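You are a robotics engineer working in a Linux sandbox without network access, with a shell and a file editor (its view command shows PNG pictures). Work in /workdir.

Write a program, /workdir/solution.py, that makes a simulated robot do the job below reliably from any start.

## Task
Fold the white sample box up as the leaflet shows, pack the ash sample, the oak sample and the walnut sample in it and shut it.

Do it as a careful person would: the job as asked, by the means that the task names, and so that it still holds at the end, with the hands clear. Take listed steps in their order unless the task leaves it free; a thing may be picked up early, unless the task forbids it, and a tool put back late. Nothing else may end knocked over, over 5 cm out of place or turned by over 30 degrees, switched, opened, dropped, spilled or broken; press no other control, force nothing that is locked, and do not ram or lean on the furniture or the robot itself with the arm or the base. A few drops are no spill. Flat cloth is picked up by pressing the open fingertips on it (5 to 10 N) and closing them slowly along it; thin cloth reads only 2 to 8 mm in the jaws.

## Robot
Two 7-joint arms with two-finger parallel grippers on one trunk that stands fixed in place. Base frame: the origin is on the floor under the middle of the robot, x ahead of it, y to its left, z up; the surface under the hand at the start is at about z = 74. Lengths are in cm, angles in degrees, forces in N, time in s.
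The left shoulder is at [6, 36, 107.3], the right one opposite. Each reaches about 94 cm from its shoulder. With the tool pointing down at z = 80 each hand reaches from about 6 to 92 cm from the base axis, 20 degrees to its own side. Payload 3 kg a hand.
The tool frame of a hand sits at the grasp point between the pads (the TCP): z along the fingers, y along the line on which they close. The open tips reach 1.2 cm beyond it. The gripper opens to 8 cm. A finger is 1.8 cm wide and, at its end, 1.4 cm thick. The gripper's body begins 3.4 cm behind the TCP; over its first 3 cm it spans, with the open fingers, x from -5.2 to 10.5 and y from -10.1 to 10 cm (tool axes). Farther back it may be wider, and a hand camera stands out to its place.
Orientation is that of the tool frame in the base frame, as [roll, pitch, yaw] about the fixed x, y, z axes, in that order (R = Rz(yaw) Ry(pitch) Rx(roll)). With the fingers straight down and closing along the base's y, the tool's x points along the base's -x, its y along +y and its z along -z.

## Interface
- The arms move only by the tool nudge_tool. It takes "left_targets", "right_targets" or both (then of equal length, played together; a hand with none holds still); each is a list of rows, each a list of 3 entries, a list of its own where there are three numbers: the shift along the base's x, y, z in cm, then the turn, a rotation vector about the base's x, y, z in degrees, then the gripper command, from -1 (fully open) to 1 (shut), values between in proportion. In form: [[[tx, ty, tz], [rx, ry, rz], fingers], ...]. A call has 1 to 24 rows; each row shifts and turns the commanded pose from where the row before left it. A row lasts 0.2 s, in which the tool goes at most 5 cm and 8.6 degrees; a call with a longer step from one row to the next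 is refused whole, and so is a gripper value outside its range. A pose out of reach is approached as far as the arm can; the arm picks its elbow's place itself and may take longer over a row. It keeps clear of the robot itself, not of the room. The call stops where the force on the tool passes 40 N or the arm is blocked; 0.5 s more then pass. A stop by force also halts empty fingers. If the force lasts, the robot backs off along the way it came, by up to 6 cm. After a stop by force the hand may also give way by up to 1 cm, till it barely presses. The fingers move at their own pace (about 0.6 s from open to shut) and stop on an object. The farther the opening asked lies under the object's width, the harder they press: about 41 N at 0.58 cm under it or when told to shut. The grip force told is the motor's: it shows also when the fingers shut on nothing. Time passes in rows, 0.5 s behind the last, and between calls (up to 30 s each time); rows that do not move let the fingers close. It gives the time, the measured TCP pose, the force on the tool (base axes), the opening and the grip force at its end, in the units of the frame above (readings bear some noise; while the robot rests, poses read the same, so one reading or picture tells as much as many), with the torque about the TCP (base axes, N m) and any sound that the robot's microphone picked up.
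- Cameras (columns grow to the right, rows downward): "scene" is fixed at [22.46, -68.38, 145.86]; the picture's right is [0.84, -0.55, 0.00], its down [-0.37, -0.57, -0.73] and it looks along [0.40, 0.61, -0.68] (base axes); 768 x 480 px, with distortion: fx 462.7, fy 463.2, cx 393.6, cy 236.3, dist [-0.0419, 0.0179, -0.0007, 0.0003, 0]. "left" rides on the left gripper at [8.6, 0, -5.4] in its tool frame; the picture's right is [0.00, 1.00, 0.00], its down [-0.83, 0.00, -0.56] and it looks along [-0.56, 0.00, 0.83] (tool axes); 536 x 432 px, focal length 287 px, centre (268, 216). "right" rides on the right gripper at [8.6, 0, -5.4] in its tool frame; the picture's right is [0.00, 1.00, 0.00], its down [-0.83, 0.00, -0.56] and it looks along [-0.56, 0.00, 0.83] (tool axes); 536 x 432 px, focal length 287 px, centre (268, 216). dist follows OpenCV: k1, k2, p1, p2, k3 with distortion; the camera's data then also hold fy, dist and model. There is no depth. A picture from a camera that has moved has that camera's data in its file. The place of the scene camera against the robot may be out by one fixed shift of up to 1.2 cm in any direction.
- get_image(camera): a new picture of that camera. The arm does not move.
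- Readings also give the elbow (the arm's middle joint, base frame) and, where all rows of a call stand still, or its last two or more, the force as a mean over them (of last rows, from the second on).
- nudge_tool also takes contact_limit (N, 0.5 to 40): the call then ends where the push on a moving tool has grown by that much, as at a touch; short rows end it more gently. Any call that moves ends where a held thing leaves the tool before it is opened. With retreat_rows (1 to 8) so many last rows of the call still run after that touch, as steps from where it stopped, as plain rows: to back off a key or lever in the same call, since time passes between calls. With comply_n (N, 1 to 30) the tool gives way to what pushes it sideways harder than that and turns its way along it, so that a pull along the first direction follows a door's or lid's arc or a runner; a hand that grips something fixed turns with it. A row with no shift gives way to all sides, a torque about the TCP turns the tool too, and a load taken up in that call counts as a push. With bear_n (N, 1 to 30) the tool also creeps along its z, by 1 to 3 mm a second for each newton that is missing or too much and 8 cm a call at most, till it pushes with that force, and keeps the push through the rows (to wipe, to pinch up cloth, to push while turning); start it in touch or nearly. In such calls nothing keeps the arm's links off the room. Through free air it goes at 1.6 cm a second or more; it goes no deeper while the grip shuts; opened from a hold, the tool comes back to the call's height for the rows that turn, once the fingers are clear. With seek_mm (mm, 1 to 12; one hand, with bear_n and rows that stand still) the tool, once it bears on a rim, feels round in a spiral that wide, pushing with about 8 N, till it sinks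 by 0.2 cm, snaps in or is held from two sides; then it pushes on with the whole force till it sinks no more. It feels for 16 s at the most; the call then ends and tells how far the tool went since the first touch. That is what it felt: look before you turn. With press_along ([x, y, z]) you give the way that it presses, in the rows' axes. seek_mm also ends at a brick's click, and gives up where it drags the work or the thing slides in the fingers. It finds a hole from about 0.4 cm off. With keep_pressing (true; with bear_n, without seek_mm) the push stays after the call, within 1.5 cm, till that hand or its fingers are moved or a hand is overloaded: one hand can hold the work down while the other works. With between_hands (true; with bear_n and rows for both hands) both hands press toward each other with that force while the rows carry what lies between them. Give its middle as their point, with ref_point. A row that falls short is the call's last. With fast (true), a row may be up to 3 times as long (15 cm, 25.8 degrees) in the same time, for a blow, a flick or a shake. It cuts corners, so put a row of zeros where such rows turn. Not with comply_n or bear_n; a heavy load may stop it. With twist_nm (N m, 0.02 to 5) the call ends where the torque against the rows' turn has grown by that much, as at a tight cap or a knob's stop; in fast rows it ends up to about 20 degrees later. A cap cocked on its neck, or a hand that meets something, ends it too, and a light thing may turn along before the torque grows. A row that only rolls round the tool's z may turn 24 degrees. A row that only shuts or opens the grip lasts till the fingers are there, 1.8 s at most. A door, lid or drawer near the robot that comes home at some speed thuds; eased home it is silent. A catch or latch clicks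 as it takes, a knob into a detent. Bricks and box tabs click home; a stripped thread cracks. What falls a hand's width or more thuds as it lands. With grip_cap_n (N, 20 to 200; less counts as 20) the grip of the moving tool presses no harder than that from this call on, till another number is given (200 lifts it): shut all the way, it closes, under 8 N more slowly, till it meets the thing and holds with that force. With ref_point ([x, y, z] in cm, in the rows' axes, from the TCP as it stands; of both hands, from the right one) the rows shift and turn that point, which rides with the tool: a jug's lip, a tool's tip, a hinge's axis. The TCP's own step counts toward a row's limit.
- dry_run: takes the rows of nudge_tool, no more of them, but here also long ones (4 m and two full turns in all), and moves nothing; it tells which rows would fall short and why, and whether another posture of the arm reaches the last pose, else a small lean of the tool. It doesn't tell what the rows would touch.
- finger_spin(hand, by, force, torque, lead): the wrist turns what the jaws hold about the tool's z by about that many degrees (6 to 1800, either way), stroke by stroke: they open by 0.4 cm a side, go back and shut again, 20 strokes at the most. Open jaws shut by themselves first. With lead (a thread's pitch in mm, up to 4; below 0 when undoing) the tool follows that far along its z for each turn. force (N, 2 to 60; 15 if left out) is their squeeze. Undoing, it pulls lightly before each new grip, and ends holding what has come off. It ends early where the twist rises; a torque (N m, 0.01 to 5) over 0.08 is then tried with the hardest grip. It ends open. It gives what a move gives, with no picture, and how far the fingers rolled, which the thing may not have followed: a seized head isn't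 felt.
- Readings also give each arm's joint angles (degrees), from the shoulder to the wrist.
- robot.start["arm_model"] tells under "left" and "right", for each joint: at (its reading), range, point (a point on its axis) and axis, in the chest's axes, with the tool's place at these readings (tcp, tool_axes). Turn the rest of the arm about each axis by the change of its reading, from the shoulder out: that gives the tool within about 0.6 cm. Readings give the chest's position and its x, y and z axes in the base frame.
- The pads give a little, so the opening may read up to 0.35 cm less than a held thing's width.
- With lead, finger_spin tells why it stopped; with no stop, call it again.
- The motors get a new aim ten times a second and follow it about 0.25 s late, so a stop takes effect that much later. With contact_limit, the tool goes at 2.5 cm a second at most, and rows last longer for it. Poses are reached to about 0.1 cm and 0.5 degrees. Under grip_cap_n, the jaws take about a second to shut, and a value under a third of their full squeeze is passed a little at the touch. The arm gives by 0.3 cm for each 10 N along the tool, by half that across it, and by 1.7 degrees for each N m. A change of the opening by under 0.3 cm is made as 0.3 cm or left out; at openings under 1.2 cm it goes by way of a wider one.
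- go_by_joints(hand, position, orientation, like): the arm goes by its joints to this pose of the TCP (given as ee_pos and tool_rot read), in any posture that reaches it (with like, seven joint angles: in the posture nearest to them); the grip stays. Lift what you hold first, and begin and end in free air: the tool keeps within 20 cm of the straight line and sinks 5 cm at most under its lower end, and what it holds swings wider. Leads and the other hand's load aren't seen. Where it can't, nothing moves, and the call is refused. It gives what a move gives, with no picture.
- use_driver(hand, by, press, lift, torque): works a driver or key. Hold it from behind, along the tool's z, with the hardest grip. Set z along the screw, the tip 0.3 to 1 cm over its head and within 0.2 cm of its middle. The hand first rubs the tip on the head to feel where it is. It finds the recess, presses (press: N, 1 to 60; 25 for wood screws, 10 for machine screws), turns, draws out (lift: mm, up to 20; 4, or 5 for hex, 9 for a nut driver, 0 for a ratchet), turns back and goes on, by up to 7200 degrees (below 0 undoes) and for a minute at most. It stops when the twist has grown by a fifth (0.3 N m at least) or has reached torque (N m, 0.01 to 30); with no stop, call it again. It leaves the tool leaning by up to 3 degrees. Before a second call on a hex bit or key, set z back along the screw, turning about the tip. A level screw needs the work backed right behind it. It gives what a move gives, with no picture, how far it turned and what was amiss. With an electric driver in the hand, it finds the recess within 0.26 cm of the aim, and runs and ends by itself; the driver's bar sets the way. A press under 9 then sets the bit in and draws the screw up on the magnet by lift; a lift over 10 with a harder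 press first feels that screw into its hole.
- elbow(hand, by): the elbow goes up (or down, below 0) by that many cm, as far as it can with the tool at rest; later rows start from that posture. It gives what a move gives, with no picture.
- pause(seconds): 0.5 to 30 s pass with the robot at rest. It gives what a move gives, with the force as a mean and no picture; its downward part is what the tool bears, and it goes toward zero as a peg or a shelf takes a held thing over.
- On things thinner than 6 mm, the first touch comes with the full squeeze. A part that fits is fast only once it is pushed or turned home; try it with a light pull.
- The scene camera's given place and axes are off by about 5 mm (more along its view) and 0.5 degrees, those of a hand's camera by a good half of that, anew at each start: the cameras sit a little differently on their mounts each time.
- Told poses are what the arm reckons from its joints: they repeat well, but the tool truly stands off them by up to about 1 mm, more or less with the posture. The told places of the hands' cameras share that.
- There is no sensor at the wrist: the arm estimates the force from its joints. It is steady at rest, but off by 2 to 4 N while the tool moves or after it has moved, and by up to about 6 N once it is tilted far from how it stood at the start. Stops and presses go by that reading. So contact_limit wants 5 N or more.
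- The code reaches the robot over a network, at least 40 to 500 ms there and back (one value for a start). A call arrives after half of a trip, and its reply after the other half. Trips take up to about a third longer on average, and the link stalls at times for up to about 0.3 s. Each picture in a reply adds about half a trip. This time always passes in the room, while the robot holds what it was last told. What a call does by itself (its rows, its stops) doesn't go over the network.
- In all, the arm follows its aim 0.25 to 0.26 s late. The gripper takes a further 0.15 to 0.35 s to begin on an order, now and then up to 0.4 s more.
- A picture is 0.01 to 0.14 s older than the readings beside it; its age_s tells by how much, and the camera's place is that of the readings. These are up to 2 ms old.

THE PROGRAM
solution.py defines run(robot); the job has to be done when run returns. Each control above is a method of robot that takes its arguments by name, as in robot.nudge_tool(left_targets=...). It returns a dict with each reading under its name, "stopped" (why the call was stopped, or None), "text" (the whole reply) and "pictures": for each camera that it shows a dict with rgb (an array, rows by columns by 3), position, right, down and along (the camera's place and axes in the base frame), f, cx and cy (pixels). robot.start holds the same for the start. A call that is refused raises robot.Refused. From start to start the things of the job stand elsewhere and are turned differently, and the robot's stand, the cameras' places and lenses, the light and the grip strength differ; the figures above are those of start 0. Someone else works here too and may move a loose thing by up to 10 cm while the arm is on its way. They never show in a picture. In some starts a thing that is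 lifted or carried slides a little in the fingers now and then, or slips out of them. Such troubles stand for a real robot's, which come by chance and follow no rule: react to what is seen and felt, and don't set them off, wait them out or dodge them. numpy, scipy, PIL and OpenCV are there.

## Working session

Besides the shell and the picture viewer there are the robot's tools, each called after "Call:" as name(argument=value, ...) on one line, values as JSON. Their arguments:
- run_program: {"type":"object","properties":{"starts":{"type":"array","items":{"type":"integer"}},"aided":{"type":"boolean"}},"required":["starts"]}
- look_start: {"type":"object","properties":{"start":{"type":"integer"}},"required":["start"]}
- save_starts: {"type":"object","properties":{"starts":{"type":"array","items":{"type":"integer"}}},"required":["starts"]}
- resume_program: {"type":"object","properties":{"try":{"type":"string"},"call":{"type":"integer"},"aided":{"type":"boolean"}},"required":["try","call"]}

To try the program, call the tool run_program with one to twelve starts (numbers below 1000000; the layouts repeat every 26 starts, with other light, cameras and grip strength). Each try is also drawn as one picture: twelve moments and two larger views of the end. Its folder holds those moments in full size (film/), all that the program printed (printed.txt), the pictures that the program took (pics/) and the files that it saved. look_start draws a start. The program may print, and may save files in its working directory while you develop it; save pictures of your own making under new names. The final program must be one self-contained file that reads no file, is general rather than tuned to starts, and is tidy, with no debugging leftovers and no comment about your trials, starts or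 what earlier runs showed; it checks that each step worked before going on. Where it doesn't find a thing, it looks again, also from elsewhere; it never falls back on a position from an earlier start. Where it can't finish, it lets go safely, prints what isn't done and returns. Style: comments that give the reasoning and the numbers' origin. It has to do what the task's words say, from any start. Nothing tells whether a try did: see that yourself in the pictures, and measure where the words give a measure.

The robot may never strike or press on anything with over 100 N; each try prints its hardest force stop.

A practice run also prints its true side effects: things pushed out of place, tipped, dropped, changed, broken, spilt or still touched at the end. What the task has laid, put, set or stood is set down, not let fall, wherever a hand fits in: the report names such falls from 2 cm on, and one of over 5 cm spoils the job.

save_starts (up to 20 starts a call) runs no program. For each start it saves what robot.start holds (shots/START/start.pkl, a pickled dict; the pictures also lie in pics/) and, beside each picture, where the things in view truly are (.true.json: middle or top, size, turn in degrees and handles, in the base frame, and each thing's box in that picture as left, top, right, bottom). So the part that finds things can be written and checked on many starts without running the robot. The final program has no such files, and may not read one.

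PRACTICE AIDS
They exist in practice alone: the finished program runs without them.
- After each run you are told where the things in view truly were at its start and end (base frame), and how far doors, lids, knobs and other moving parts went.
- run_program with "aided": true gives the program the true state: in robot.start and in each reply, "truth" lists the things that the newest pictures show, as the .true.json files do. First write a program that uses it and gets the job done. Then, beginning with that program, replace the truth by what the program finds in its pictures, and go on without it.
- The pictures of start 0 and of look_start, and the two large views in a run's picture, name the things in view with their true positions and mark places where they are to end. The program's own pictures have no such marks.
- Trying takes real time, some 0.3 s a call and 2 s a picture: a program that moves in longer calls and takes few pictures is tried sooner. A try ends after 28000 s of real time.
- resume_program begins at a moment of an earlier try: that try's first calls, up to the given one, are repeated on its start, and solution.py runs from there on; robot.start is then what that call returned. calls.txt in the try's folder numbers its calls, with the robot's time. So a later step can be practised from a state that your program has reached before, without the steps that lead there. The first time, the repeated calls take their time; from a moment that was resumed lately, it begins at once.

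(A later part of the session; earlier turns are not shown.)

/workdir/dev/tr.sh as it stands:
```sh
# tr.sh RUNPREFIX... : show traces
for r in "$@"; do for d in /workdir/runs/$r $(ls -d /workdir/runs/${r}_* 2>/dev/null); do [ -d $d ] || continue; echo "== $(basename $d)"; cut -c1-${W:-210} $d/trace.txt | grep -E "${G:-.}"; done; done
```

```bash
cd /workdir && cat src/e_job.py | sed -n 330,790p
```

```text
    def drag(self, sample):
        """Slides a sample that can't be taken where it lies, with the fingertips pressed on its top."""
        hand, way = self.left, self.way_out(sample)
        spots = sample.point([(x, 0, Sample.SIZE[2]) for x in (0, 2, -2, 4, -4)])
        poses = [pose for spot in spots for pose in hand.reaching_for(spot)
                 if self.has_room(pose, NARROW, self.others(sample))]
        if not poses:
            raise Stuck('reaching a sample')
        if hand.go(poses[0] + 1.2 * Z, NARROW) and hand.feel_down(poses[0], 0.9):
            hand.press(7, -Z, hand.pose + way, settle=3, step=0.8)
        hand.rise(11)

    def clear_table(self):
        """Sets the samples down beside the place where the box will be folded."""
        def in_the_way():
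            loose = [sample for sample in self.samples if not self.is_parked(sample)]
            return sorted(loose, key=lambda sample: norm(sample.centre - self.left.shoulder))

        def move_one():
            loose = in_the_way()
            free = [sample for sample in loose + self.samples if self.can_grasp(sample, self.others(sample))]
            if not set(loose) & set(free):
                return self.drag(loose[0])
            for sample in free:
                place = self.parking_place(sample)
                if place and (sample in loose or place['x'] < sample['x'] - 3):  # closing up the row makes room
                    return self.bring(sample, self.grasp(place) + LOW, self.grasp(place))

        self.right.withdraw()
        self.find_samples()
        self.achieve('making room', lambda: not in_the_way(), move_one, self.find_samples, tries=12)
        self.left.withdraw()

    def misplacement(self, box):
        """How far the blank's two ends are from their working place in x, and its floor in y."""
        ends = box.point([(0, 12, 0), (0, -28, 0)])
        return vec(*(ends[:, 0] - self.work_x), box['y'] - self.work_y)

    def pushes(self, barred):
        """The ways in which a finger could push the blank: the spot, the hand, its poses and the blank's last place.

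        A thin sheet that is pushed off its middle slides and turns; the lever is set against the sheet's
        mean square radius, 210 cm2 about a point 7 cm behind the floor's middle.
        """
        spots = [((x * sign, y), X * sign) for sign in (1, -1)
                 for x, y in ((8.8, 17.5), (14.1, 6), (14.1, -2), (14.0, -7), (13.9, -10), (12.9, -21), (12.9, -25.5))]
        spots += [((x, -34.1), -Y) for x in (-4, 0, 4)] + [((-11.2, 14.35), Y), ((0, 18.95), Y), ((11.2, 14.35), Y)]
        for name, out in (spot for spot in spots if spot[0] not in barred):
            spot, box = vec(*name, 0), self.box.copy()
            hand = self.left if box.point(spot)[1] > 0 else self.right
            reach = (box.point(spot) - hand.shoulder) * (1, 1, 0)
            reach /= norm(reach)

            def finger(off):
                """The middle of the two fingertips, whose narrow side is turned toward the shoulder."""
                facing = box.axes @ out
                half = (FINGER_HALF_WIDTH * abs(facing @ reach)
                        + (NARROW / 2 + FINGER_THICKNESS) * norm(np.cross(facing, reach)))
                return box.point(spot + out * (half + off))

            start = finger(1.3)
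            first = next((pose for pose in hand.reaching_for(start) if self.has_room(pose, NARROW, self.samples)), None)
            # A leaning finger's far edge is off the table, so it can only draw the blank toward the robot.
            if first is None or first.lean.any() and box.axes @ out @ reach < 0.5:
                continue
            way, lever = [first, first + (finger(0) - start)], np.cross(spot + 7 * Y, -out)[2]
            slide = 0.5 / (1 + lever ** 2 / 210)
            for _ in range(30):
                middle = box.point(-7 * Y - slide * out)
                box['turn'] += math.degrees(slide * lever / 210)
                box.state[:2] = (middle + box.axes @ Y * 7)[:2]
                way.append(first + (finger(0) - start))
                if not hand.reaches(way[-1]):
                    break
                yield name, hand, way.copy(), box.copy()

    def push_blank(self, tried):
        """Makes the push that brings the blank nearest to its working place, but none that has just come to nothing."""
        now = self.misplacement(self.box)
        barred = [spot for spot, then in tried if norm(now - then) < 0.5]
        choice = min(self.pushes(barred), key=lambda push: norm(self.misplacement(push[3])), default=None)
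        if choice is None:
            raise Stuck('getting at the blank')
        spot, hand, way, box = choice
        tried.append((spot, now))
        if hand is self.left:
            self.right.withdraw()
        if hand.go(way[0] + 1.0 * Z, NARROW):
            hand.feel_down(way[0], 0.4)
            z = max(hand.read('ee_pos')[2], way[0].p[2]) + 0.07  # just clear of the table, also if it began beside it
            hand.move(hand.pose.at_height(z))
            if hand.move(*[pose.at_height(z) for pose in way[1:]], step=0.6, contact_limit=12):
                self.box = box
            hand.move(hand.pose + (way[0].p - way[1].p) / 2 + 0.3 * Z)
        if hand is self.left:
            hand.withdraw()

    def place_blank(self):
        def placed():
            """The last millimetres are a help, not a need, so they count less with every push."""
            return np.all(np.abs(self.misplacement(self.box)) < vec(0.9, 0.9, 1.5) + 0.04 * len(tried))

        tried = []
        self.overlook()
        self.achieve('moving the blank within reach', placed, lambda: self.push_blank(tried), self.overlook, tries=18)

    # ----- Folding ---------------------------------------------------------------------------------------

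    def hold(self, hand, x, y, lean, newtons):
        """Presses the card onto the table with open fingers, whose two tips keep it from turning.

        Tells whether the hand was doing so already, so that the box is sure to be where it was last seen.
        """
        pose = self.at((x, y, CARD), hand.outward, (0, lean * hand.side))
        hand.wait(0.5)
        if f'{hand.name}_still pressing with' in hand.reply and norm(hand.pose.p - pose.p) < 1.2:
            return True
        if hand.go(pose + 1.3 * Z, OPEN):
            hand.feel_down(pose, 1.0)
            hand.press(newtons, -Z, settle=8, keep_pressing=True)
        return False

    def hold_side(self, hand, sign, y, z, lean):
        """Grips the far or the near side, which sets it upright. Like `hold`, tells whether it was doing so already."""
        pose = self.at((9.15 * sign, y, z), hand.outward, (0, lean * hand.side))
        if hand.pinches and norm(hand.pose.p - pose.p) < 1.2:
            return True
        if hand.go(pose, 4):
            hand.move(opening=0, grip_cap_n=200)
            self.box['far side' if sign > 0 else 'near side'] = 90
        return False

    def fold(self, name, enough, hold, act, look):
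        """Has one hand hold the box and the other work on a panel, till that is seen to stand up enough."""
        self.achieve(f'folding the {name}', lambda: self.box[name] > enough, lambda: hold() and act(), look, tries=9)

    def fold_sides(self):
        """Leaflet step 2. The floor is held close by while the sides are lifted. That leaves no room to fold them
        right over; for that the inner wall is held instead."""
        def lift():
            rim = Rim(self, self.right, (9.15 * sign, -4.5), sign * X, 4.95, 90, (0, -20 if sign > 0 else -15))
            rim.lift()
            rim.fold(55, 70, 0, rim.tilt)

        def fold_over():
            rim = Rim(self, self.right, (9.15 * sign, 3), sign * X, 4.95, 90, (0, -15))
            rim.meet(self.box[name])
            rim.fold(self.box[name], 143, 12)

        for act, enough, held in ((lift, 22, (0, 4.5, 18, 30)), (fold_over, 76, (0, 16.6, 10, 20))):
            for name, sign in (('far side', 1), ('near side', -1)):
                self.fold(name, enough, lambda: self.hold(self.left, *held), act,
                          lambda: self.look(self.right, -12, name))

    def push_ear(self, hand, sign):
        """Sweeps an ear round to 150 degrees with the shut fingers.

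        They push low down and lean away from it at first: a push on its top would tip the side over instead.
        """
        end = hand.side

        def pose(angle, off=0.0):
            along = vec(-sign * sind(angle), end * cosd(angle), 0)
            behind = vec(sign * cosd(angle), end * sind(angle), 0)
            early = np.clip((105 - angle) / 30, 0, 1)
            half = FINGER_HALF_WIDTH * abs(cosd(angle)) + FINGER_THICKNESS * abs(sind(angle))
            tip = vec(9.25 * sign, 8.32 * end, 1.6 - 0.6 * early) + 4.2 * along + behind * (CARD / 2 + half + off)
            return self.at(tip, 0, behind[:2] * early * (8 + 9 * abs(sind(angle))))

        if not hand.go(pose(0, 2.8), 0):
            raise Blocked
        if hand.move(*map(pose, np.linspace(0, 150, 11)), step=1.3, contact_limit=15):
            hand.wait(4)
            hand.move(*[pose(angle, 0.5) for angle in np.linspace(150, 105, 4)], step=1.5)

    def fold_ears(self):
        """Leaflet step 3. Each hand folds the ears at its own end while the other holds the far end down."""
        for end, hand, holder, y in (('back', self.right, self.left, 16.6), ('front', self.left, self.right, -19)):
            for side, sign in (('far', 1), ('near', -1)):
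                name = f'{side} {end} ear'
                self.fold(name, 72, lambda: self.hold(holder, 0, y, 10, 20), lambda: self.push_ear(hand, sign),
                          lambda: self.look(hand, 12 * hand.side, f'{side} side', name))

    def raise_front(self):
        """Leaflet step 4. Front wall, wall top and inner wall are raised as one strip.

        A push of over 8 N on its edge would buckle the strip, and less doesn't take it along by friction. So the
        right hand tips the box up by its side, and the left one sets a sloping finger under the edge. That rises
        a little faster than the edge, which slides down on it and so is lifted rather than pushed.
        """
        hand, level, (length, angle) = self.left, self.right.pose, self.box.front_strip()
        rim, start = Rim(self, hand, (-6.5, 8.66), Y, length, 0), max(angle, 13)
        rim.tilt = 20
        way = [rim.meeting(start + 20 * share, 0, rim.tilt, 1.6 - 0.7 * share) for share in np.linspace(0, 1, 6)]
        self.right.move(level + length * (sind(start) - sind(angle)) / 0.855 * Z, step=0.7)  # the far side stays down
        ready = hand.go(way[0] + 1.2 * Y, OPEN) and hand.move(way[0], step=0.4, contact_limit=12)
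        self.right.move(level + -0.2 * Z, step=0.7)
        if not ready:
            raise Blocked
        hand.move(*way, step=0.5, contact_limit=15)
        rim.fold(start + 20, 84, 6, rim.tilt)
        self.box['front wall'] = 43

    def roll_over(self):
        """Leaflet step 5. One finger's back pushes the strip upright and bends it over the ears. That brings the
        other finger down outside the front wall, so that closing them presses the two walls together."""
        hand, opening = self.left, 6.1

        def pose(y, z):
            return self.at((0, y, z), 0, part=(0, -opening / 2 - FINGER_THICKNESS, TIP))

        def behind(angle, off=0.0):
            return pose(8.66 + 10.2 * cosd(angle) + off, 10.2 * sind(angle) - 1.2)

        start = min(self.box['front wall'], 60)
        # The finger slides out toward the strip's end as it goes, and its friction keeps the front wall upright.
        if not (hand.go(behind(start, 2.0), opening, over=13)
                and hand.move(*map(behind, np.linspace(start, 88, 7)), step=1.0, contact_limit=15)
                and hand.move(pose(7, 8.4), pose(5.2, 7), pose(3.5, 5.4), pose(3.5, 2.3), step=0.7, contact_limit=33)):
            raise Blocked
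        for width in (4.5, 3.3, 2.3):
            hand.move(self.at((0, 8.2, 2.3), 0), opening=width)
        self.right.rise(13)  # the box has to be free to settle between the fingers
        upright = self.at((0, 8.3, 1.4), 0)
        hand.move(upright, step=0.3)
        hand.move(opening=0, grip_cap_n=200)
        for lean in (5, 10):
            if hand.width > 1.1:  # more than the three layers of card: the tabs are caught on the floor
                hand.move(Pose(upright.p, upright.yaw, (0, lean)), upright)
        # Under a push of 30 N a grip of 20 N slides down the front wall and takes the inner wall along, till the
        # palm is on their top. Rocking it helps the two tabs to click into their slots.
        hand.move(grip_cap_n=20)
        for rock in (4, 6, 8):
            for lean in (0, rock, -rock, 0):
                hand.press(30, -Z, Pose(hand.pose.p, upright.yaw, (0, lean)), settle=2 if lean else 8)
            if hand.clicks >= 2:
                break
        hand.move(opening=2.5)
        hand.press(30, -Z, settle=12)  # now all of the push goes to the wall's top, and flattens it
        hand.move(opening=4)
        self.box.expect({'front wall': 89.5, 'wall top': 87, 'inner wall': 92, 'far side': 89.5, 'near side': 89.5,
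                         'far front ear': 90, 'near front ear': 90})

    def fold_front(self):
        def hold():
            return self.hold_side(self.right, -1, -5, 2.6, 20)

        def look():
            self.look(self.left, 13, 'front wall', 'inner wall', height=18, lean=15)

        self.fold('front wall', 25, hold, self.raise_front, look)
        # The wall may also stand with a tab on the floor beside its slot, so both have to be heard.
        self.achieve('locking the front wall', lambda: self.box['front wall'] > 85 and self.left.clicks >= 2,
                     lambda: hold() and self.roll_over(), look, tries=9)
        self.box.expect({'wall top': 87, 'inner wall': 92})  # white on white, but the tabs leave them no other place

    def fold_lid_rims(self):
        """Leaflet step 6. The wings have to stand square to go in past the sides. The flap is left at about 60
        degrees: then it presses on the front wall from inside, which is what keeps the lid shut."""
        def act():
            angle = self.box[name]
            if sign:
                rim = Rim(self, self.right, (8.68 * sign, -25), sign * X, 4.2, 90, (0, -12))
            else:
                rim = Rim(self, self.right, (0, -29.85), -Y, 4.25, 90, opening=NARROW)
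            if angle < 22:
                rim.lift()
            else:
                rim.meet(angle)
            more = 2 * (enough + 3 - angle) if angle > enough - 12 else 0  # it has been folded once, not far enough
            rim.fold(55 if angle < 22 else angle, goal + more, 12, 8 if sign else 5)

        self.look(self.right, -27)
        for name, sign, x, goal, enough in (('far wing', 1, -1.3, 154, 87), ('near wing', -1, 1.3, 154, 87),
                                            ('flap', 0, 1.3, 101, 50)):
            self.fold(name, enough, lambda: self.hold(self.left, x, -16, 10, 30), act,
                      lambda: self.look(self.right, -27, name))

    @staticmethod
    def on_lid(raised, along, off=0.0):
        """A point `along` the lid and `off` its inner side, when back wall and lid are raised by so much in all.

        The back wall goes first, until it meets the ears at 90 degrees.
        """
        return (vec(0, -8.66, CARD / 2) + arc(-Y, 4.89, min(raised, 90)) + arc(-Y, along, raised)
                + arc(-Y, off, raised + 90))

    def raise_back(self):
        """Leaflet step 7. The lid is swung up by one wing while the other hand holds the opposite side.

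        Under the lid's weight the back wall sinks to about 30 degrees, which leaves room for a finger under its end.
        """
        sign = 1 if self.box['x'] < 61 else -1  # the far wing leaves more room between the arms, if it's in reach

        def wing(angle):
            """The hand leans over as the lid comes up, to stay clear of the flap."""
            lean = np.interp(angle, (0, 88), (-5, 42))
            return self.at(self.on_lid(angle, 12.3, 3.0) + 8.55 * sign * X, 90, (0, lean), (0, 0, 0.4))

        def act():
            hand, start = self.right, self.box.lid_slope()
            if not self.hold_side(self.left, -sign, 4.8, 3.3, 33):
                return
            if not hand.go(wing(start), 3.2):
                raise Blocked
            hand.move(opening=0, grip_cap_n=20)
            if hand.pinches:
                hand.move(*map(wing, np.linspace(start, 88, 12)), step=1.0, contact_limit=15)
                hand.wait(12)
                reached = min(range(90), key=lambda angle: norm(wing(angle).p - hand.pose.p))
                hand.move(*map(wing, np.linspace(reached, 0.55 * reached, 5)), step=1.5)
            hand.move(opening=3.2)
            hand.move(hand.pose + -7 * hand.pose.axes[:, 2])

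        self.achieve('folding the back wall', lambda: self.box.lid_slope() > 25, act, self.look_at_lid, tries=6)

    def look_at_lid(self, also=()):
        self.look(self.right, -17, 'back wall', 'lid', height=31, also=also)

    # ----- Packing and shutting --------------------------------------------------------------------------

    def look_inside(self):
        """The samples that lie on the box's floor."""
        self.look(self.left, 6, height=15)
        states = Sample(*self.box.state[:2], 0, CARD).around(8, 7)
        corners = carried(Thing.frame(states), np.array([[(x, y, 0) for x in (-5, 5) for y in (-1.5, 1.5)]]))
        return samples_in(self.left.view(), states[self.box.encloses(corners[:, 0]).all(1)])

    def pack(self):
        """Lays the samples side by side, from front to back. There is no room for fingers beside the walls, so the
        first two go in near the middle and are then pushed apart."""
        hand = self.left

        def place(x):
            return self.at((x, -0.6, CARD + 0.5), -90)

        def inside():
            return [sample for sample in self.samples if self.box.encloses(sample.centre)]

        def side_of(sample):
            """1 or -1 for a sample that lies straight in one half of the box, otherwise 0."""
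            x, y, _ = self.box.local(sample.centre)
            straight = abs(wrap(sample['turn'] - self.box['turn'] - 90, 180)) < 12 and -2.5 < y < 1
            return int(np.sign(x)) if straight and abs(x) > 3 else 0

        def spread():
            if hand.go(place(0), 0, over=9):
                hand.move(opening=4.6)  # leaves 0.5 cm for the fingers on either side, and as much for the wings
                hand.move(opening=4)
            hand.rise(9)

        def clear_wall(x):
            """A sample that has slipped may lean on the front wall. The fingers push its end off, and down."""
            start, *way = [self.at((x, y, z), -90) for y, z in ((16.5, 5.7), (6, 5.7), (6, 2.4))]
            if hand.go(start, NARROW):
                hand.move(*way, step=0.7, contact_limit=10)

        def act():
            free = [side for side in (1, -1) if side not in map(side_of, inside())]
            astray = [sample for sample in inside() if not side_of(sample)]
            x = 3.7 * free[0] if free else 0
            goal = place(x)
            if free and astray:
                return self.bring(astray[0], goal + LOW, goal)
            if not free and min(abs(self.box.local(sample.centre)[0]) for sample in inside()) < 5.5:
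                return spread()
            outside = [sample for sample in self.samples if sample not in inside()]
            sample = min(outside, key=lambda sample: sample.darkness)  # ash, then oak, then walnut
            if not self.can_grasp(sample, self.others(sample)):
                return self.drag(sample)
            before = goal + self.box.axes @ Y * 17  # where all of the sample is still in front of the wall
            if self.bring(sample, before + (LOW if self.is_parked(sample) else HIGH), before + HIGH, goal + HIGH, goal):
                clear_wall(x)

        self.right.withdraw()
        self.find_samples()
        self.achieve('packing the samples', lambda: len(inside()) == 3, act,
                     lambda: self.find_samples(self.look_inside()), tries=14)

    def close_lid(self):
        """Leaflet step 8. The right hand swings the lid over, and the left one tucks the flap in."""
        left, right = self.left, self.right

        def closer(gape, opening=OPEN):
            """The front finger is on the lid. With the hand open the rear one passes 1 cm behind the lid's crease;
            at an opening of 6.8 cm it props the back wall."""
            along = np.interp(gape, (40, 70, 130), (7.3 if opening == OPEN else 6.8, 13.3, 15))
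            tilt = np.interp(gape, (0, 12, 24, 40), (22, 26, 33.5, 30))
            off = CARD / 2 + FINGER_THICKNESS / 2 * abs(sind(gape - tilt))
            front_tip = (0, (opening + FINGER_THICKNESS) / 2, TIP)
            return self.at(self.on_lid(180 - gape, along, -off), 0, (0, -tilt), front_tip)

        def facing(point):
            return self.at(point, -90, (0, 25), (-FINGER_HALF_WIDTH, 0, TIP))

        def tucker(gape, flap, along=3.4, off=0.0):
            """On the flap's outside."""
            return facing(self.on_lid(180 - gape, 16.3) + arc(-Y, along, 180 - gape + flap)
                          + arc(-Y, CARD / 2 + off, 90 - gape + flap))

        # The finger comes down behind the lid's end and 6 degrees below it. Beyond the upright, the lid turns alone.
        slope = self.box.lid_slope() - 6
        gape = max(180 - slope - 0.3 * max(slope - 90, 0), 52)
        if not left.go(facing((0, 10.5, 4.3)), 6):
            raise Blocked
        left.move(facing((0, 8.9, 4.3)), step=0.3)  # keeps the light box from sliding away while the lid comes over
        if not (right.go(closer(gape) + -4.5 * Y, OPEN, over=26)
                and right.move(*map(closer, np.linspace(gape, 52, 14)), step=1.0, contact_limit=20)
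                and left.move(facing((0, 14.5, 4.3)))
                and right.move(*map(closer, np.linspace(52, 24, 8)), step=0.7, contact_limit=20)):
            raise Blocked
        self.box.state[:2] = self.box.point(0.5 * Y)[:2]  # propping it nudges the box, which makes its place certain
        right.move(closer(24, 6.8), step=0.2, opening=6.8)
        left.move(tucker(24, 15, off=1.5) + 3 * Y, tucker(24, 15, off=1.0))
        # At 105 degrees the flap's edge passes 0.6 cm inside the wall's top. The finger slides up it as it sinks.
        left.move(*[tucker(24, angle) for angle in np.linspace(15, 105, 13)], step=0.5, contact_limit=15)
        for gape, along in ((20, 3.4), (17, 3.2), (14, 2.6), (12, 2.1)):
            right.move(closer(gape, 6.8), step=0.4)
            left.move(tucker(gape, 105, along), step=0.4)
        left.move(left.pose + vec(0, 4, 1), step=1.0)
        if right.move(*[closer(gape, 6.8) for gape in np.linspace(12, -2, 5)], step=0.3, contact_limit=25):
            right.wait(15)  # the creases of back wall and lid lose some of their spring meanwhile
        right.move(right.pose + vec(0, -1, 2), step=0.3)

    def shut(self):
        def act():
            self.raise_back()  # only if the lid has sunk too low
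            self.close_lid()
            self.right.wait(8)  # only the tucked flap holds the lid; without it, the lid springs back meanwhile
            self.box.expect({'back wall': 89, 'lid': 92, 'flap': 88})

        def check():
            """From behind, an upright lid hides the box, so it is looked at from the front too."""
            self.right.withdraw()
            front = self.views(self.left, 13, 18, 15)
            self.left.withdraw()
            self.look_at_lid(front)

        check()
        self.achieve('shutting the lid', lambda: self.box['back wall'] + self.box['lid'] > 170, act, check)


def run(robot):
    job = Job(robot)
    steps = [job.survey, job.clear_table, job.place_blank, job.calibrate, job.fold_sides, job.fold_ears, job.fold_front,
             job.fold_lid_rims, job.raise_back, job.pack, job.shut]
    try:
        while steps:
            steps[0]()
            steps.pop(0)
        print('The box is folded, packed and shut.')
    except (Stuck, robot.Refused) as trouble:
        print(f'Gave up at: {trouble}. Not done:', ', '.join(step.__name__.replace('_', ' ') for step in steps))
    for hand in (job.left, job.right):
        hand.rise(13)
    for hand in (job.left, job.right):
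        hand.withdraw()
```

```bash
cd /workdir && cat src/c_vision.py src/d_motion.py src/mk.py; cat dev/x_drop.py
```

```text
# ---------------------------------------------------------------------------------------------------------
# Vision: the models' outlines are laid over the hand cameras' pictures
# ---------------------------------------------------------------------------------------------------------

class View:
    """A picture of a hand camera. `mount` corrects the camera's told place: a shift and a turn in its axes."""

    CLEAR_ROWS = 288  # the hand's own fingers show below this row

    def __init__(self, picture, mount):
        self.picture, self.mount = picture, mount
        rgb = cv2.GaussianBlur(np.asarray(picture['rgb'], np.float32), (0, 0), 0.7)
        self.colours = np.log(rgb + 8)  # differences of logarithms don't depend on light or colour cast
        self.told_axes = np.array([picture[axis] for axis in ('right', 'down', 'along')], float).T

    @property
    def eye(self):
        return self.picture['position'] + self.told_axes @ self.mount[:3]

    def project(self, points):
        """The points' pixels, and how many pixels a cm takes there."""
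        axes = self.told_axes @ Rotation.from_rotvec(self.mount[3:], degrees=True).as_matrix()
        seen = (points - self.eye) @ axes
        scale = self.picture['f'] / np.maximum(seen[..., 2], 0.1)
        return seen[..., :2] * scale[..., None] + (self.picture['cx'], self.picture['cy']), scale

    def covers(self, pixels):
        return np.all((pixels > 3) & (pixels < (self.colours.shape[1] - 4, self.CLEAR_ROWS)), -1)

    def colour(self, pixels):
        """Colours at a two-dimensional array of pixels."""
        return cv2.remap(self.colours, pixels.astype(np.float32), None, cv2.INTER_LINEAR,
                         borderMode=cv2.BORDER_REPLICATE)

    def crossings(self, marks):
        """The marks' pixels, the direction across their edges into the face, and the scale."""
        pixels, scale = self.project(marks)
        along, inward = pixels[..., 1, :] - pixels[..., 0, :], pixels[..., 2, :] - pixels[..., 0, :]
        across = along[..., ::-1] * (1, -1) / (norm(along)[..., None] + 1e-9)
        return pixels[..., 0, :], across * np.sign(np.sum(across * inward, -1, keepdims=True)), scale[..., 0]

    def evidence(self, thing, marks, reach):
        """For each mark, from 1 where the thing's edge runs within `reach` cm of it to 0 where none does.

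        The mark itself is looked at too, as a thin cut edge may lie between the two spots beside it.
        """
        pixels, across, scale = self.crossings(marks)
        across = across * np.maximum(reach * scale, 1.5)[..., None]
        inner, outer = pixels + across, pixels - across
        face = self.colour(inner)
        contrast = np.maximum(thing.contrast(face - self.colour(outer)), thing.contrast(face - self.colour(pixels)))
        return np.clip(contrast, -0.5, 1) * (self.covers(inner) & self.covers(outer))

    def in_sight(self, thing):
        """The thing's marks as it stands, and which of them this picture should show."""
        marks = thing.marks(thing.state[None], self.eye)[0]
        return marks, self.covers(self.project(marks[:, 0])[0]) & thing.showing(self.eye)

    def matches(self, thing, reach):
        """The marks that have an edge within `reach` pixels, where that edge is, and the way across it."""
        marks, shown = self.in_sight(thing)
        pixels, across, scale = self.crossings(marks)
        offsets = span(reach + 1.5, 0.25)
        colours = self.colour(pixels[:, None] + offsets[:, None] * across[:, None])
        steps = thing.contrast(colours[:, 12:] - colours[:, :-12])  # over three pixels
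        offsets = offsets[6:-6]
        best = np.argmax(steps * (1 - 0.5 * (offsets / reach) ** 2), 1)
        near = np.abs(offsets - offsets[best, None]) <= 2
        peak = np.max(steps * near, 1, keepdims=True)
        weights = near * np.maximum(steps - 0.7 * peak, 1e-9)
        found = pixels + across * (weights @ offsets / weights.sum(1))[:, None]
        good = np.flatnonzero(shown & (peak[:, 0] > 0.35))
        return good, found[good], across[good]


def scores(views, thing, states, reach, chosen):
    """How well each of the states agrees with the views, at the marks chosen for each view."""
    return np.concatenate([
        sum(view.evidence(thing, thing.marks(part, view.eye, mask), reach).sum(1) for view, mask in zip(views, chosen))
        for part in np.array_split(states, len(states) // 1000 + 1)])


def search(views, thing, shifts, reach, usable=True, every=1):
    """Moves the thing by the best of the shifts. Of those that fit about equally well, the smallest wins."""
    states, chosen = thing.varied(shifts), [thing.showing(view.eye) & usable for view in views]
    chosen = [mask & (np.cumsum(mask) % every == 0) for mask in chosen]
    cost = norm((states - thing.state)[:, :2]) / reach / every
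    thing.state = states[np.argmax(scores(views, thing, states, reach, chosen) - cost)]


def close_in(views, thing, start, usable=True):
    """Searches for the thing's place in ever finer steps; the first step is `start` cm."""
    lever = 20 if isinstance(thing, Box) else 5  # from the middle to the outermost edges
    for step in start / 2.0 ** np.arange(round(math.log2(start / 0.15)) + 1):
        shifts = {'x': span(2 * step, step), 'y': span(2 * step, step), 'turn': span(3, 1) * math.degrees(step / lever)}
        search(views, thing, shifts, step, usable)


def adjust(views, matches, thing, names, mounts=()):
    """Fits the named values of the state, and the cameras' mounts if given, to the edges that were matched.

    Values that the pictures say little about stay where they are, within about 0.5 cm or 3 degrees, and
    the mounts within the 0.3 cm and 0.3 degrees that the task gives for them.
    """
    slots = [thing.NAMES.index(name) for name in names]
    start = np.concatenate([thing.state[slots], *mounts])
    slack = np.r_[[0.5 if name in ('x', 'y') else 3 for name in names], np.full(6 * len(mounts), 0.3)]

    def apply(values):
        for i, mount in enumerate(mounts):
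            mount[:] = values[len(slots) + 6 * i:][:6]
        state = thing.state.copy()
        state[slots] = values[:len(slots)]
        return state

    def misfit(values):
        state, parts = apply(values), [(values - start) / slack]
        for view, (good, found, across) in zip(views, matches):
            pixels = view.project(thing.marks(state[None], view.eye)[0, good, 0])[0]
            parts.append(np.sum((pixels - found) * across, 1) / 0.7)  # edges are found to about 0.7 pixels
        return np.concatenate(parts)

    loss = 'soft_l1' if mounts else 'cauchy'  # the mounts may have several pixels to go
    bounds = start - 4 * slack, start + 4 * slack
    thing.state = apply(optimize.least_squares(misfit, start, bounds=bounds, loss=loss, x_scale=slack, max_nfev=15).x)


def refine(views, thing, names):
    for reach in (4, 3):
        adjust(views, [view.matches(thing, reach) for view in views], thing, names)


def findings(views, thing, among=True):
    """For each cm of edge that the views should show, whether they do."""
    found = []
    for view in views:
        marks, shown = view.in_sight(thing)
        found.extend((view.evidence(thing, marks[None], thing.TOLERANCE)[0] > 0.4)[shown & among])
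    return np.array(found)


def agreement(views, thing, among=True):
    """The share of the edges in sight that the pictures bear out; 0 if less than 8 cm of them is in sight."""
    found = findings(views, thing, among)
    return found.mean() if len(found) >= 8 else 0.0


def support(views, thing):
    """What speaks for a state. Edges are often matched by chance but seldom missed, so a miss weighs more."""
    return np.sum(np.where(findings(views, thing), 1, -3))


def find_angles(views, box, ranges):
    """Sets the angles of one or two creases, each within its range.

    All combinations are rated by the cut edges that move with them. Those that do better than their neighbours
    are rated again by the whole box, with what they would hide. The expected angles stay unless they do clearly worse.
    """
    grids = {name: np.arange(*limits, 1.0) - box[name] for name, limits in ranges.items()}
    states = box.varied(grids)
    if 'inner wall' in ranges:  # the wall's top is too narrow to be seen well, and it bends about as much
        states[:, box.NAMES.index('wall top')] = states[:, box.NAMES.index('inner wall')]
    moving = box.CUT & np.isin(box.OWNER, with_riders(ranges))
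    rating = scores(views, box, states, 0.15, [moving] * len(views)).reshape([len(grid) for grid in grids.values()])
    peaks = np.flatnonzero(rating == ndimage.maximum_filter(rating, 5))
    best = max((Box(*state) for state in states[peaks[np.argsort(-rating.flat[peaks])[:40]]]),
               key=lambda box: support(views, box))
    if support(views, best) > support(views, box) + 8:
        box.state = best.state


def misfits(views, box, marks, limit):
    found = findings(views, box, marks)
    return len(found) >= 8 and found.mean() < limit


def find_folds(views, box, ranges):
    """Fits the creases in `ranges` and the box's place. Sides, ears and wings may have given way a little, too."""
    if ranges:
        find_angles(views, box, ranges)
    for name in PANELS:
        if name.startswith(('far', 'near')) and box[name] > 15 and misfits(views, box, Box.OWNER == name, 0.7):
            other = box.copy()
            find_angles(views, other, {name: (box[name] - 16, box[name] + 16)})
            if agreement(views, other, Box.OWNER == name) > 0.75:
                box.state = other.state
    refine(views, box, [*Thing.NAMES, *ranges] + ['wall top'] * ('inner wall' in ranges))


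def find_box(views, known, bent):
    """The box as the views show it, if they do. It may have been moved, and the creases of the given panels bent."""
    # The walls and the lid can't go far beyond square, since they come to lie on the ears and the sides.
    ranges = {name: (-10, 94 if name in ('front wall', 'back wall', 'lid') else 112) for name in bent}
    still, fitting = ~np.isin(Box.OWNER, with_riders(bent)), []
    # The first guess is that all is about as expected. The next ones trust only the unbent panels and search wider.
    for usable, distance in ((True, 0.6), (still, 0.15), (still, 0.6), (still, 15)):
        box = known.copy()
        if distance > 1.2:
            shifts = {'x': span(distance, 1.5), 'y': span(distance, 1.5), 'turn': span(40, 4)}
            search(views, box, shifts, 1.5, usable, every=3)
        close_in(views, box, min(distance, 1.2), usable)
        find_folds(views, box, ranges)
        if agreement(views, box) < 0.83:  # the other hand may hide a sixth of the edges
            find_folds(views, box, ranges)  # the place is better known now
        share = agreement(views, box)
        if share > 0.6 and not misfits(views, box, ~still, 0.6):
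            fitting.append(box)
            if share >= 0.83:
                break
    return max(fitting, key=lambda box: support(views, box), default=None)


def find_blank(views):
    """Searches the table within the arms' reach for the flat blank, lying any way round."""
    box = Box(64, -10, 0)
    search(views, box, {'x': span(22, 2), 'y': span(28, 2), 'turn': span(180, 6)}, 2.0, every=5)
    close_in(views, box, 1.2)
    refine(views, box, Thing.NAMES)
    return box


def calibrate(views, box, mounts):
    """Fits the cameras' mounts to views of the flat blank, taken with the hands turned two ways.

    Such views say little about the turn, so that is taken as the mean of what they show one by one.
    """
    copies = [box.copy() for _ in views]
    for view, copy in zip(views, copies):
        close_in([view], copy, 0.6)
        refine([view], copy, Thing.NAMES)
    box.state = np.mean([copy.state for copy in copies], 0)
    adjust(views, [view.matches(copy, 4) for view, copy in zip(views, copies)], box, ['x', 'y'], mounts)


def samples_in(view, states):
    """The samples that a view shows whole, near any of the states."""
    states = states[view.covers(view.project(Thing.frame(states)[1])[0])]
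    if not len(states):
        return []
    rating, found = scores([view], Sample(*states[0]), states, 0.6, [slice(None, None, 3)]), []
    for _ in range(15):
        if rating.max() < 0:
            break
        sample = Sample(*states[np.argmax(rating)])
        rating[norm(states[:, :2] - sample.state[:2]) < 2] = -np.inf
        close_in([view], sample, 0.6)
        refine([view], sample, Thing.NAMES)
        face = sample.point([(x, y, Sample.SIZE[2]) for x in span(4.5, 0.5) for y in span(1, 0.5)])
        colours = view.colour(view.project(face)[0][None])[0]
        # The white label covers about a quarter of the top; even on the pale ash it is bluer by 0.1.
        wood, label = np.percentile(colours[:, 2] - colours[:, 0], (60, 88))
        sample.fit = agreement([view], sample)
        sample.darkness = np.ptp(np.percentile(colours[:, 2], (25, 88)))  # of the wood against its label
        if sample.fit > 0.8 and label - wood > 0.06 and view.covers(view.project(sample.rim)[0]).all():
            found.append(sample)
    return distinct(found)


def distinct(samples):
    """Of finds that overlap, only the one that fits best."""
    kept = []
    for sample in sorted(samples, key=lambda sample: -sample.fit):
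        spine = sample.point(np.outer(span(4, 1), X))
        if all(other.gap(spine).min() > 0.5 for other in kept):
            kept.append(sample)
    return kept


def table_grid(xs, ys):
    return np.stack(np.meshgrid(xs, ys, [TABLE], indexing='ij'), -1)[:, :, 0]


def off_blank(view, box, grid, margin):
    """Which points of a grid on the table the view shows, at least `margin` cells clear of the blank."""
    covered = box.hides(grid.reshape(-1, 3) - 0.1 * Z, view.eye).reshape(grid.shape[:2])
    return view.covers(view.project(grid)[0]) & ~ndimage.maximum_filter(covered, 2 * margin + 1)


def find_table_edge(views, box):
    """The x of the table's front edge, which runs along y: the last long line that the views agree on.

    Lines on the floor lie far lower, so views from different x don't agree on them.
    """
    xs, lines = np.arange(30, box['x'], 0.2), []
    grid = table_grid(xs, np.arange(-55, 33, 0.4))
    for view in views:
        colours, shown = view.colour(view.project(grid)[0]), off_blank(view, box, grid, 4)
        steps = [(b - a)[both] for a, b, both in zip(colours, colours[2:], shown[:-2] & shown[2:])]
        # The grain of the top gives steps of up to 0.07, its edge 0.2 and more.
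        steps = np.array([norm(np.median(step, 0)) if len(step) > 40 else 0 for step in steps])
        lines.append(xs[1:-1][(steps > 0.11) & (steps == ndimage.maximum_filter(steps, 5))])
    agreed = [(a + b) / 2 for a, b in itertools.product(*lines) if abs(a - b) < 1.2]
    return max(agreed, default=None)


def find_obstacles(views, box, edge):
    """Points of the table behind the blank that the leaflet or other grey things cover in all views of them."""
    grid = table_grid(np.arange(edge + 25, 104, 0.4), np.arange(-65, 45, 0.4))
    grey, bare = np.zeros((2, *grid.shape[:2]), bool)
    for view in views:
        colours, shown = view.colour(view.project(grid)[0]), off_blank(view, box, grid, 2)
        blue = colours[..., 2] - colours[..., 0]
        if shown.any():
            wooden = blue < np.percentile(blue[shown], 15) + 0.3
            grey, bare = grey | shown & ~wooden, bare | shown & wooden
    # Patches under 5 cm across are samples or their labels.
    patches, _ = ndimage.label(grey & ~bare)
    large = np.unique(patches[ndimage.minimum_filter(patches > 0, 12)])
    return grid[np.isin(patches, large)][:, :2]


# ---------------------------------------------------------------------------------------------------------
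# Motion
# ---------------------------------------------------------------------------------------------------------

TIP = 1.2  # the fingertips reach this far beyond the TCP
FINGER_HALF_WIDTH = 0.9
FINGER_THICKNESS = 1.4
OPEN = 8.0
NARROW = 1.3  # for touching things: fingers that press on each other jolt when they meet the table


class Pose:
    """A tool pose: its place, its turn about the upright, and how far the hand's body leans toward x and y.

    At yaw 0 the fingers close along y and the camera is on the robot's side of the hand.
    """

    def __init__(self, p, yaw=0.0, lean=(0, 0)):
        self.p, self.yaw, self.lean = np.array(p, float), float(yaw), np.array(lean, float)[:2]

    @property
    def axes(self):
        tilt = Rotation.from_rotvec([-self.lean[1], self.lean[0], 0], degrees=True).as_matrix()
        return tilt @ turning(Z, self.yaw) @ np.diag([-1.0, 1.0, -1.0])

    def __add__(self, shift):
        return Pose(self.p + shift, self.yaw, self.lean)

    def at_height(self, z):
        return Pose((self.p[0], self.p[1], z), self.yaw, self.lean)

    def by(self, part):
        """The pose that puts this part of the hand, given in the tool's frame, where the TCP was."""
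        return self + -(self.axes @ part)

    def toward(self, other, share):
        return Pose(self.p + share * (other.p - self.p), self.yaw + share * (other.yaw - self.yaw),
                    self.lean + share * (other.lean - self.lean))


class Hand:
    """One arm. `pose` follows the commanded pose, since the robot takes rows as steps from that."""

    def __init__(self, robot, name):
        self.robot, self.name, self.reply = robot, name, robot.start
        self.side = 1 if name == 'left' else -1
        self.shoulder = vec(6, 36 * self.side, 107.3)
        self.outward = -90 * self.side  # the yaw that turns the camera away from the other hand
        self.mount = np.zeros(6)
        self.opening, self.clicks = self.width, 0
        self.pose = Pose((0, 0, 0))
        self.take_stock()

    def read(self, what):
        return np.array(self.reply[f'{self.name}_{what}'], float)

    @property
    def width(self):
        return float(self.read('gripper_width'))

    def take_stock(self):
        """Takes the measured pose for the commanded one."""
        axes = Rotation.from_euler('xyz', self.read('tool_rot'), degrees=True).as_matrix()
        up = -axes[:, 2]
        lean = up[:2] * math.degrees(math.atan2(norm(up[:2]), up[2])) / max(norm(up[:2]), 1e-9)
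        twist = Pose(up, 0, lean).axes.T @ axes
        yaw = -math.degrees(math.atan2(twist[1, 0], twist[0, 0]))
        self.pose = Pose(self.read('ee_pos'), self.pose.yaw + wrap(yaw - self.pose.yaw), lean)

    def view(self):
        return View(self.robot.get_image(camera=self.name)['pictures'][self.name], self.mount)

    def reaches(self, pose):
        """By the arm's model the wrist lies 20.7 cm up the tool's axis and 8.8 cm off it, and between 21 and
        71.9 cm from the shoulder. The ends of that range are left out, as the elbow moves fast there."""
        up = -pose.axes[:, 2]
        way = self.shoulder - pose.p - 20.7 * up
        across = norm(way - up * (way @ up)) - 8.8
        return across > 27 and math.hypot(across, way @ up) < 70.8

    def reaching_for(self, point):
        """The poses in reach that set the fingertips down at the point, the most upright first.

        They lean toward the shoulder, with the camera on either side, and stand on the tips' nearer edge.
        """
        way = (point - self.shoulder) * (1, 1, 0)
        way, yaw = way / norm(way), math.degrees(math.atan2(way[1], way[0]))
        for lean, (turn, sign) in itertools.product(range(0, 33, 4), ((0, 1), (2 * self.outward, -1))):
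            pose = Pose(point - FINGER_HALF_WIDTH * way, yaw + turn, -lean * way).by((sign * FINGER_HALF_WIDTH, 0, TIP))
            if self.reaches(pose):
                yield pose

    def move(self, *way, step=4.0, opening=None, **options):
        """Goes through the poses in rows of at most `step` cm. Tells whether nothing stopped it."""
        self.opening = self.opening if opening is None else opening
        grip = float(np.clip(1 - 2 * self.opening / OPEN, -1, 1))
        stops = [self.pose]
        for goal in way or [self.pose]:
            start = stops[-1]
            turn = math.hypot(goal.yaw - start.yaw, norm(goal.lean - start.lean))
            n = max(1, math.ceil(max(norm(goal.p - start.p) / step, turn / 7.5) - 1e-9))
            stops += [start.toward(goal, (i + 1) / n) for i in range(n)]
        rows = [[(b.p - a.p).tolist(), Rotation.from_matrix(b.axes @ a.axes.T).as_rotvec(degrees=True).tolist(), grip]
                for a, b in zip(stops, stops[1:])]
        for i in range(0, len(rows), 24):
            self.reply = self.robot.nudge_tool(**{self.name + '_targets': rows[i:i + 24]}, **options)
            self.clicks += self.reply['text'].partition('heard:')[2].count('click')
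            free = not self.reply['stopped'] and 'short by' not in self.reply['text']
            self.pose = stops[min(i + 24, len(rows))]
            if not free:
                break
        if not free or 'bear_n' in options:
            self.take_stock()
        return free

    def press(self, newtons, along, *way, settle=0, **options):
        """Builds up a push during `settle` still rows and keeps it along the way."""
        return self.move(*[self.pose] * settle, *way, bear_n=newtons, press_along=along.tolist(), **options)

    def feel_down(self, pose, beyond):
        """Comes down to a pose and a little beyond. Tells whether it touched something.

        The force reading errs by up to 4 N in motion, so a touch is twice that.
        """
        return not self.move(pose + -beyond * Z, step=0.2, contact_limit=8)

    def wait(self, seconds):
        self.reply = self.robot.pause(seconds=seconds)

    @property
    def pinches(self):
        """Whether the fingers are shut on card."""
        return self.opening == 0 and 0.1 < self.width < 0.7

    def rise(self, height):
        """Lets go of any card, and goes straight up till the TCP is at least this high over the table."""
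        if self.pinches:
            self.move(opening=3.2)
        if self.pose.p[2] < TABLE + height - 0.2:
            self.move(self.pose.at_height(TABLE + height))
            self.take_stock()  # a hand that was pressing had been commanded deeper than it stood

    def swing(self, goal):
        """Goes by the joints into a posture with the elbow out, where the wrist is far from its singular pose.

        The elbow drifts during long straight moves, so each new approach starts from here.
        """
        angles = Rotation.from_matrix(goal.axes).as_euler('xyz', degrees=True)
        like = [-55, 55, 62, 135, -70, 42, 50 + self.side * goal.yaw]
        try:
            self.reply = self.robot.go_by_joints(hand=self.name, position=goal.p.tolist(),
                                                 orientation=angles.tolist(), like=like)
        except self.robot.Refused:
            return  # nothing has moved, and the straight way is left
        self.pose = goal
        self.take_stock()

    def go(self, goal, opening=None, over=11):
        """Rises to `over` cm above the table, crosses, and comes down gently. Tells whether it got there."""
        above = goal.at_height(max(TABLE + over, goal.p[2]))
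        self.rise(above.p[2] - TABLE)
        if norm(above.p - self.pose.p) > 6:
            self.swing(above + vec(0, 4 * self.side, 2))  # a little away from the other hand
        if not self.move(above, opening=opening, step=2.5):
            return False
        return above.p[2] - goal.p[2] < 0.05 or self.move(goal, step=1.0, contact_limit=12)

    def withdraw(self):
        """Waits high up on its own side."""
        self.go(Pose((48, 34 * self.side, TABLE + 28), self.outward / 2))
"""mk.py final | mk.py dev [last=STAGE] [from=RUN:STAGE]"""
import sys, glob, pickle, base64, py_compile
src=''.join(open(f).read() for f in sorted(glob.glob('/workdir/src/[a-e]_*.py')))
if sys.argv[1]=='dev':
    o=dict(a.split('=') for a in sys.argv[2:]); first=state=None; base=0
    if 'from' in o:
        run,first=o['from'].split(':'); d=sorted(glob.glob('/workdir/runs/'+run+'*'))[0]
        st=pickle.load(open(d+'/state.pkl','rb'))['states'][o.get('state',first)]; base=st['call']; state=base64.b64encode(pickle.dumps(st)).decode()
        print('resume',d.split('/')[-1],'call',base)
    src+='\n\n_FIRST,_LAST,_STATE,_BASE,_HALT,_CHEAT=%r,%r,%r,%r,True,%r\n'%(first,o.get('last'),state,base,'cheat' in o)+open('/workdir/dev/wrap.py').read()
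    if 'extra' in o: src+=open(o['extra']).read()
open('/workdir/solution.py','w').write(src); py_compile.compile('/workdir/solution.py',doraise=True)

_DROPS = [('high', 10.5), ('high', 7.0), None, ('high', 4.0)]
_real_carry = Job.carry
def _carry(self, *way):
    d = _DROPS.pop(0) if _DROPS and len(way) == 4 else None
    if not d: return _real_carry(self, *way)
    w = way[:2] if d[0] == 'low' else [*way[:3], way[3] + self.box.axes @ Y * (d[1] + 0.6)]
    _real_carry(self, *w); self.left.move(opening=5.6); self.left.rise(11); self.left.move(opening=0); _R.note('DROP', d)
    return False
Job.carry = _carry
```

```bash
cd /workdir && ls runs | tail -8; ls runs/061_start23; G='!|FAIL|REFUSED|## end' W=170 sh dev/tr.sh 061; cat runs/061_start23/printed.txt | tail -20
```

```text
058_start21
058_start22
058_start23
058_start24
058_start25
059_start23
060_start23
061_start23
calls.txt
film
film.png
log.pkl
pics
printed.txt
solution.py
state.pkl
trace.txt
== 061_start23
[494 1071s]   ! pack>act>clear_wall:1464 stopped in row 14 (left hand): changed by as much as was asked; the commanded pose now lies on the row's line, as far along as th
[522 1118s] ## end
Gave up at: finding the samples. Not done: pack, shut
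```

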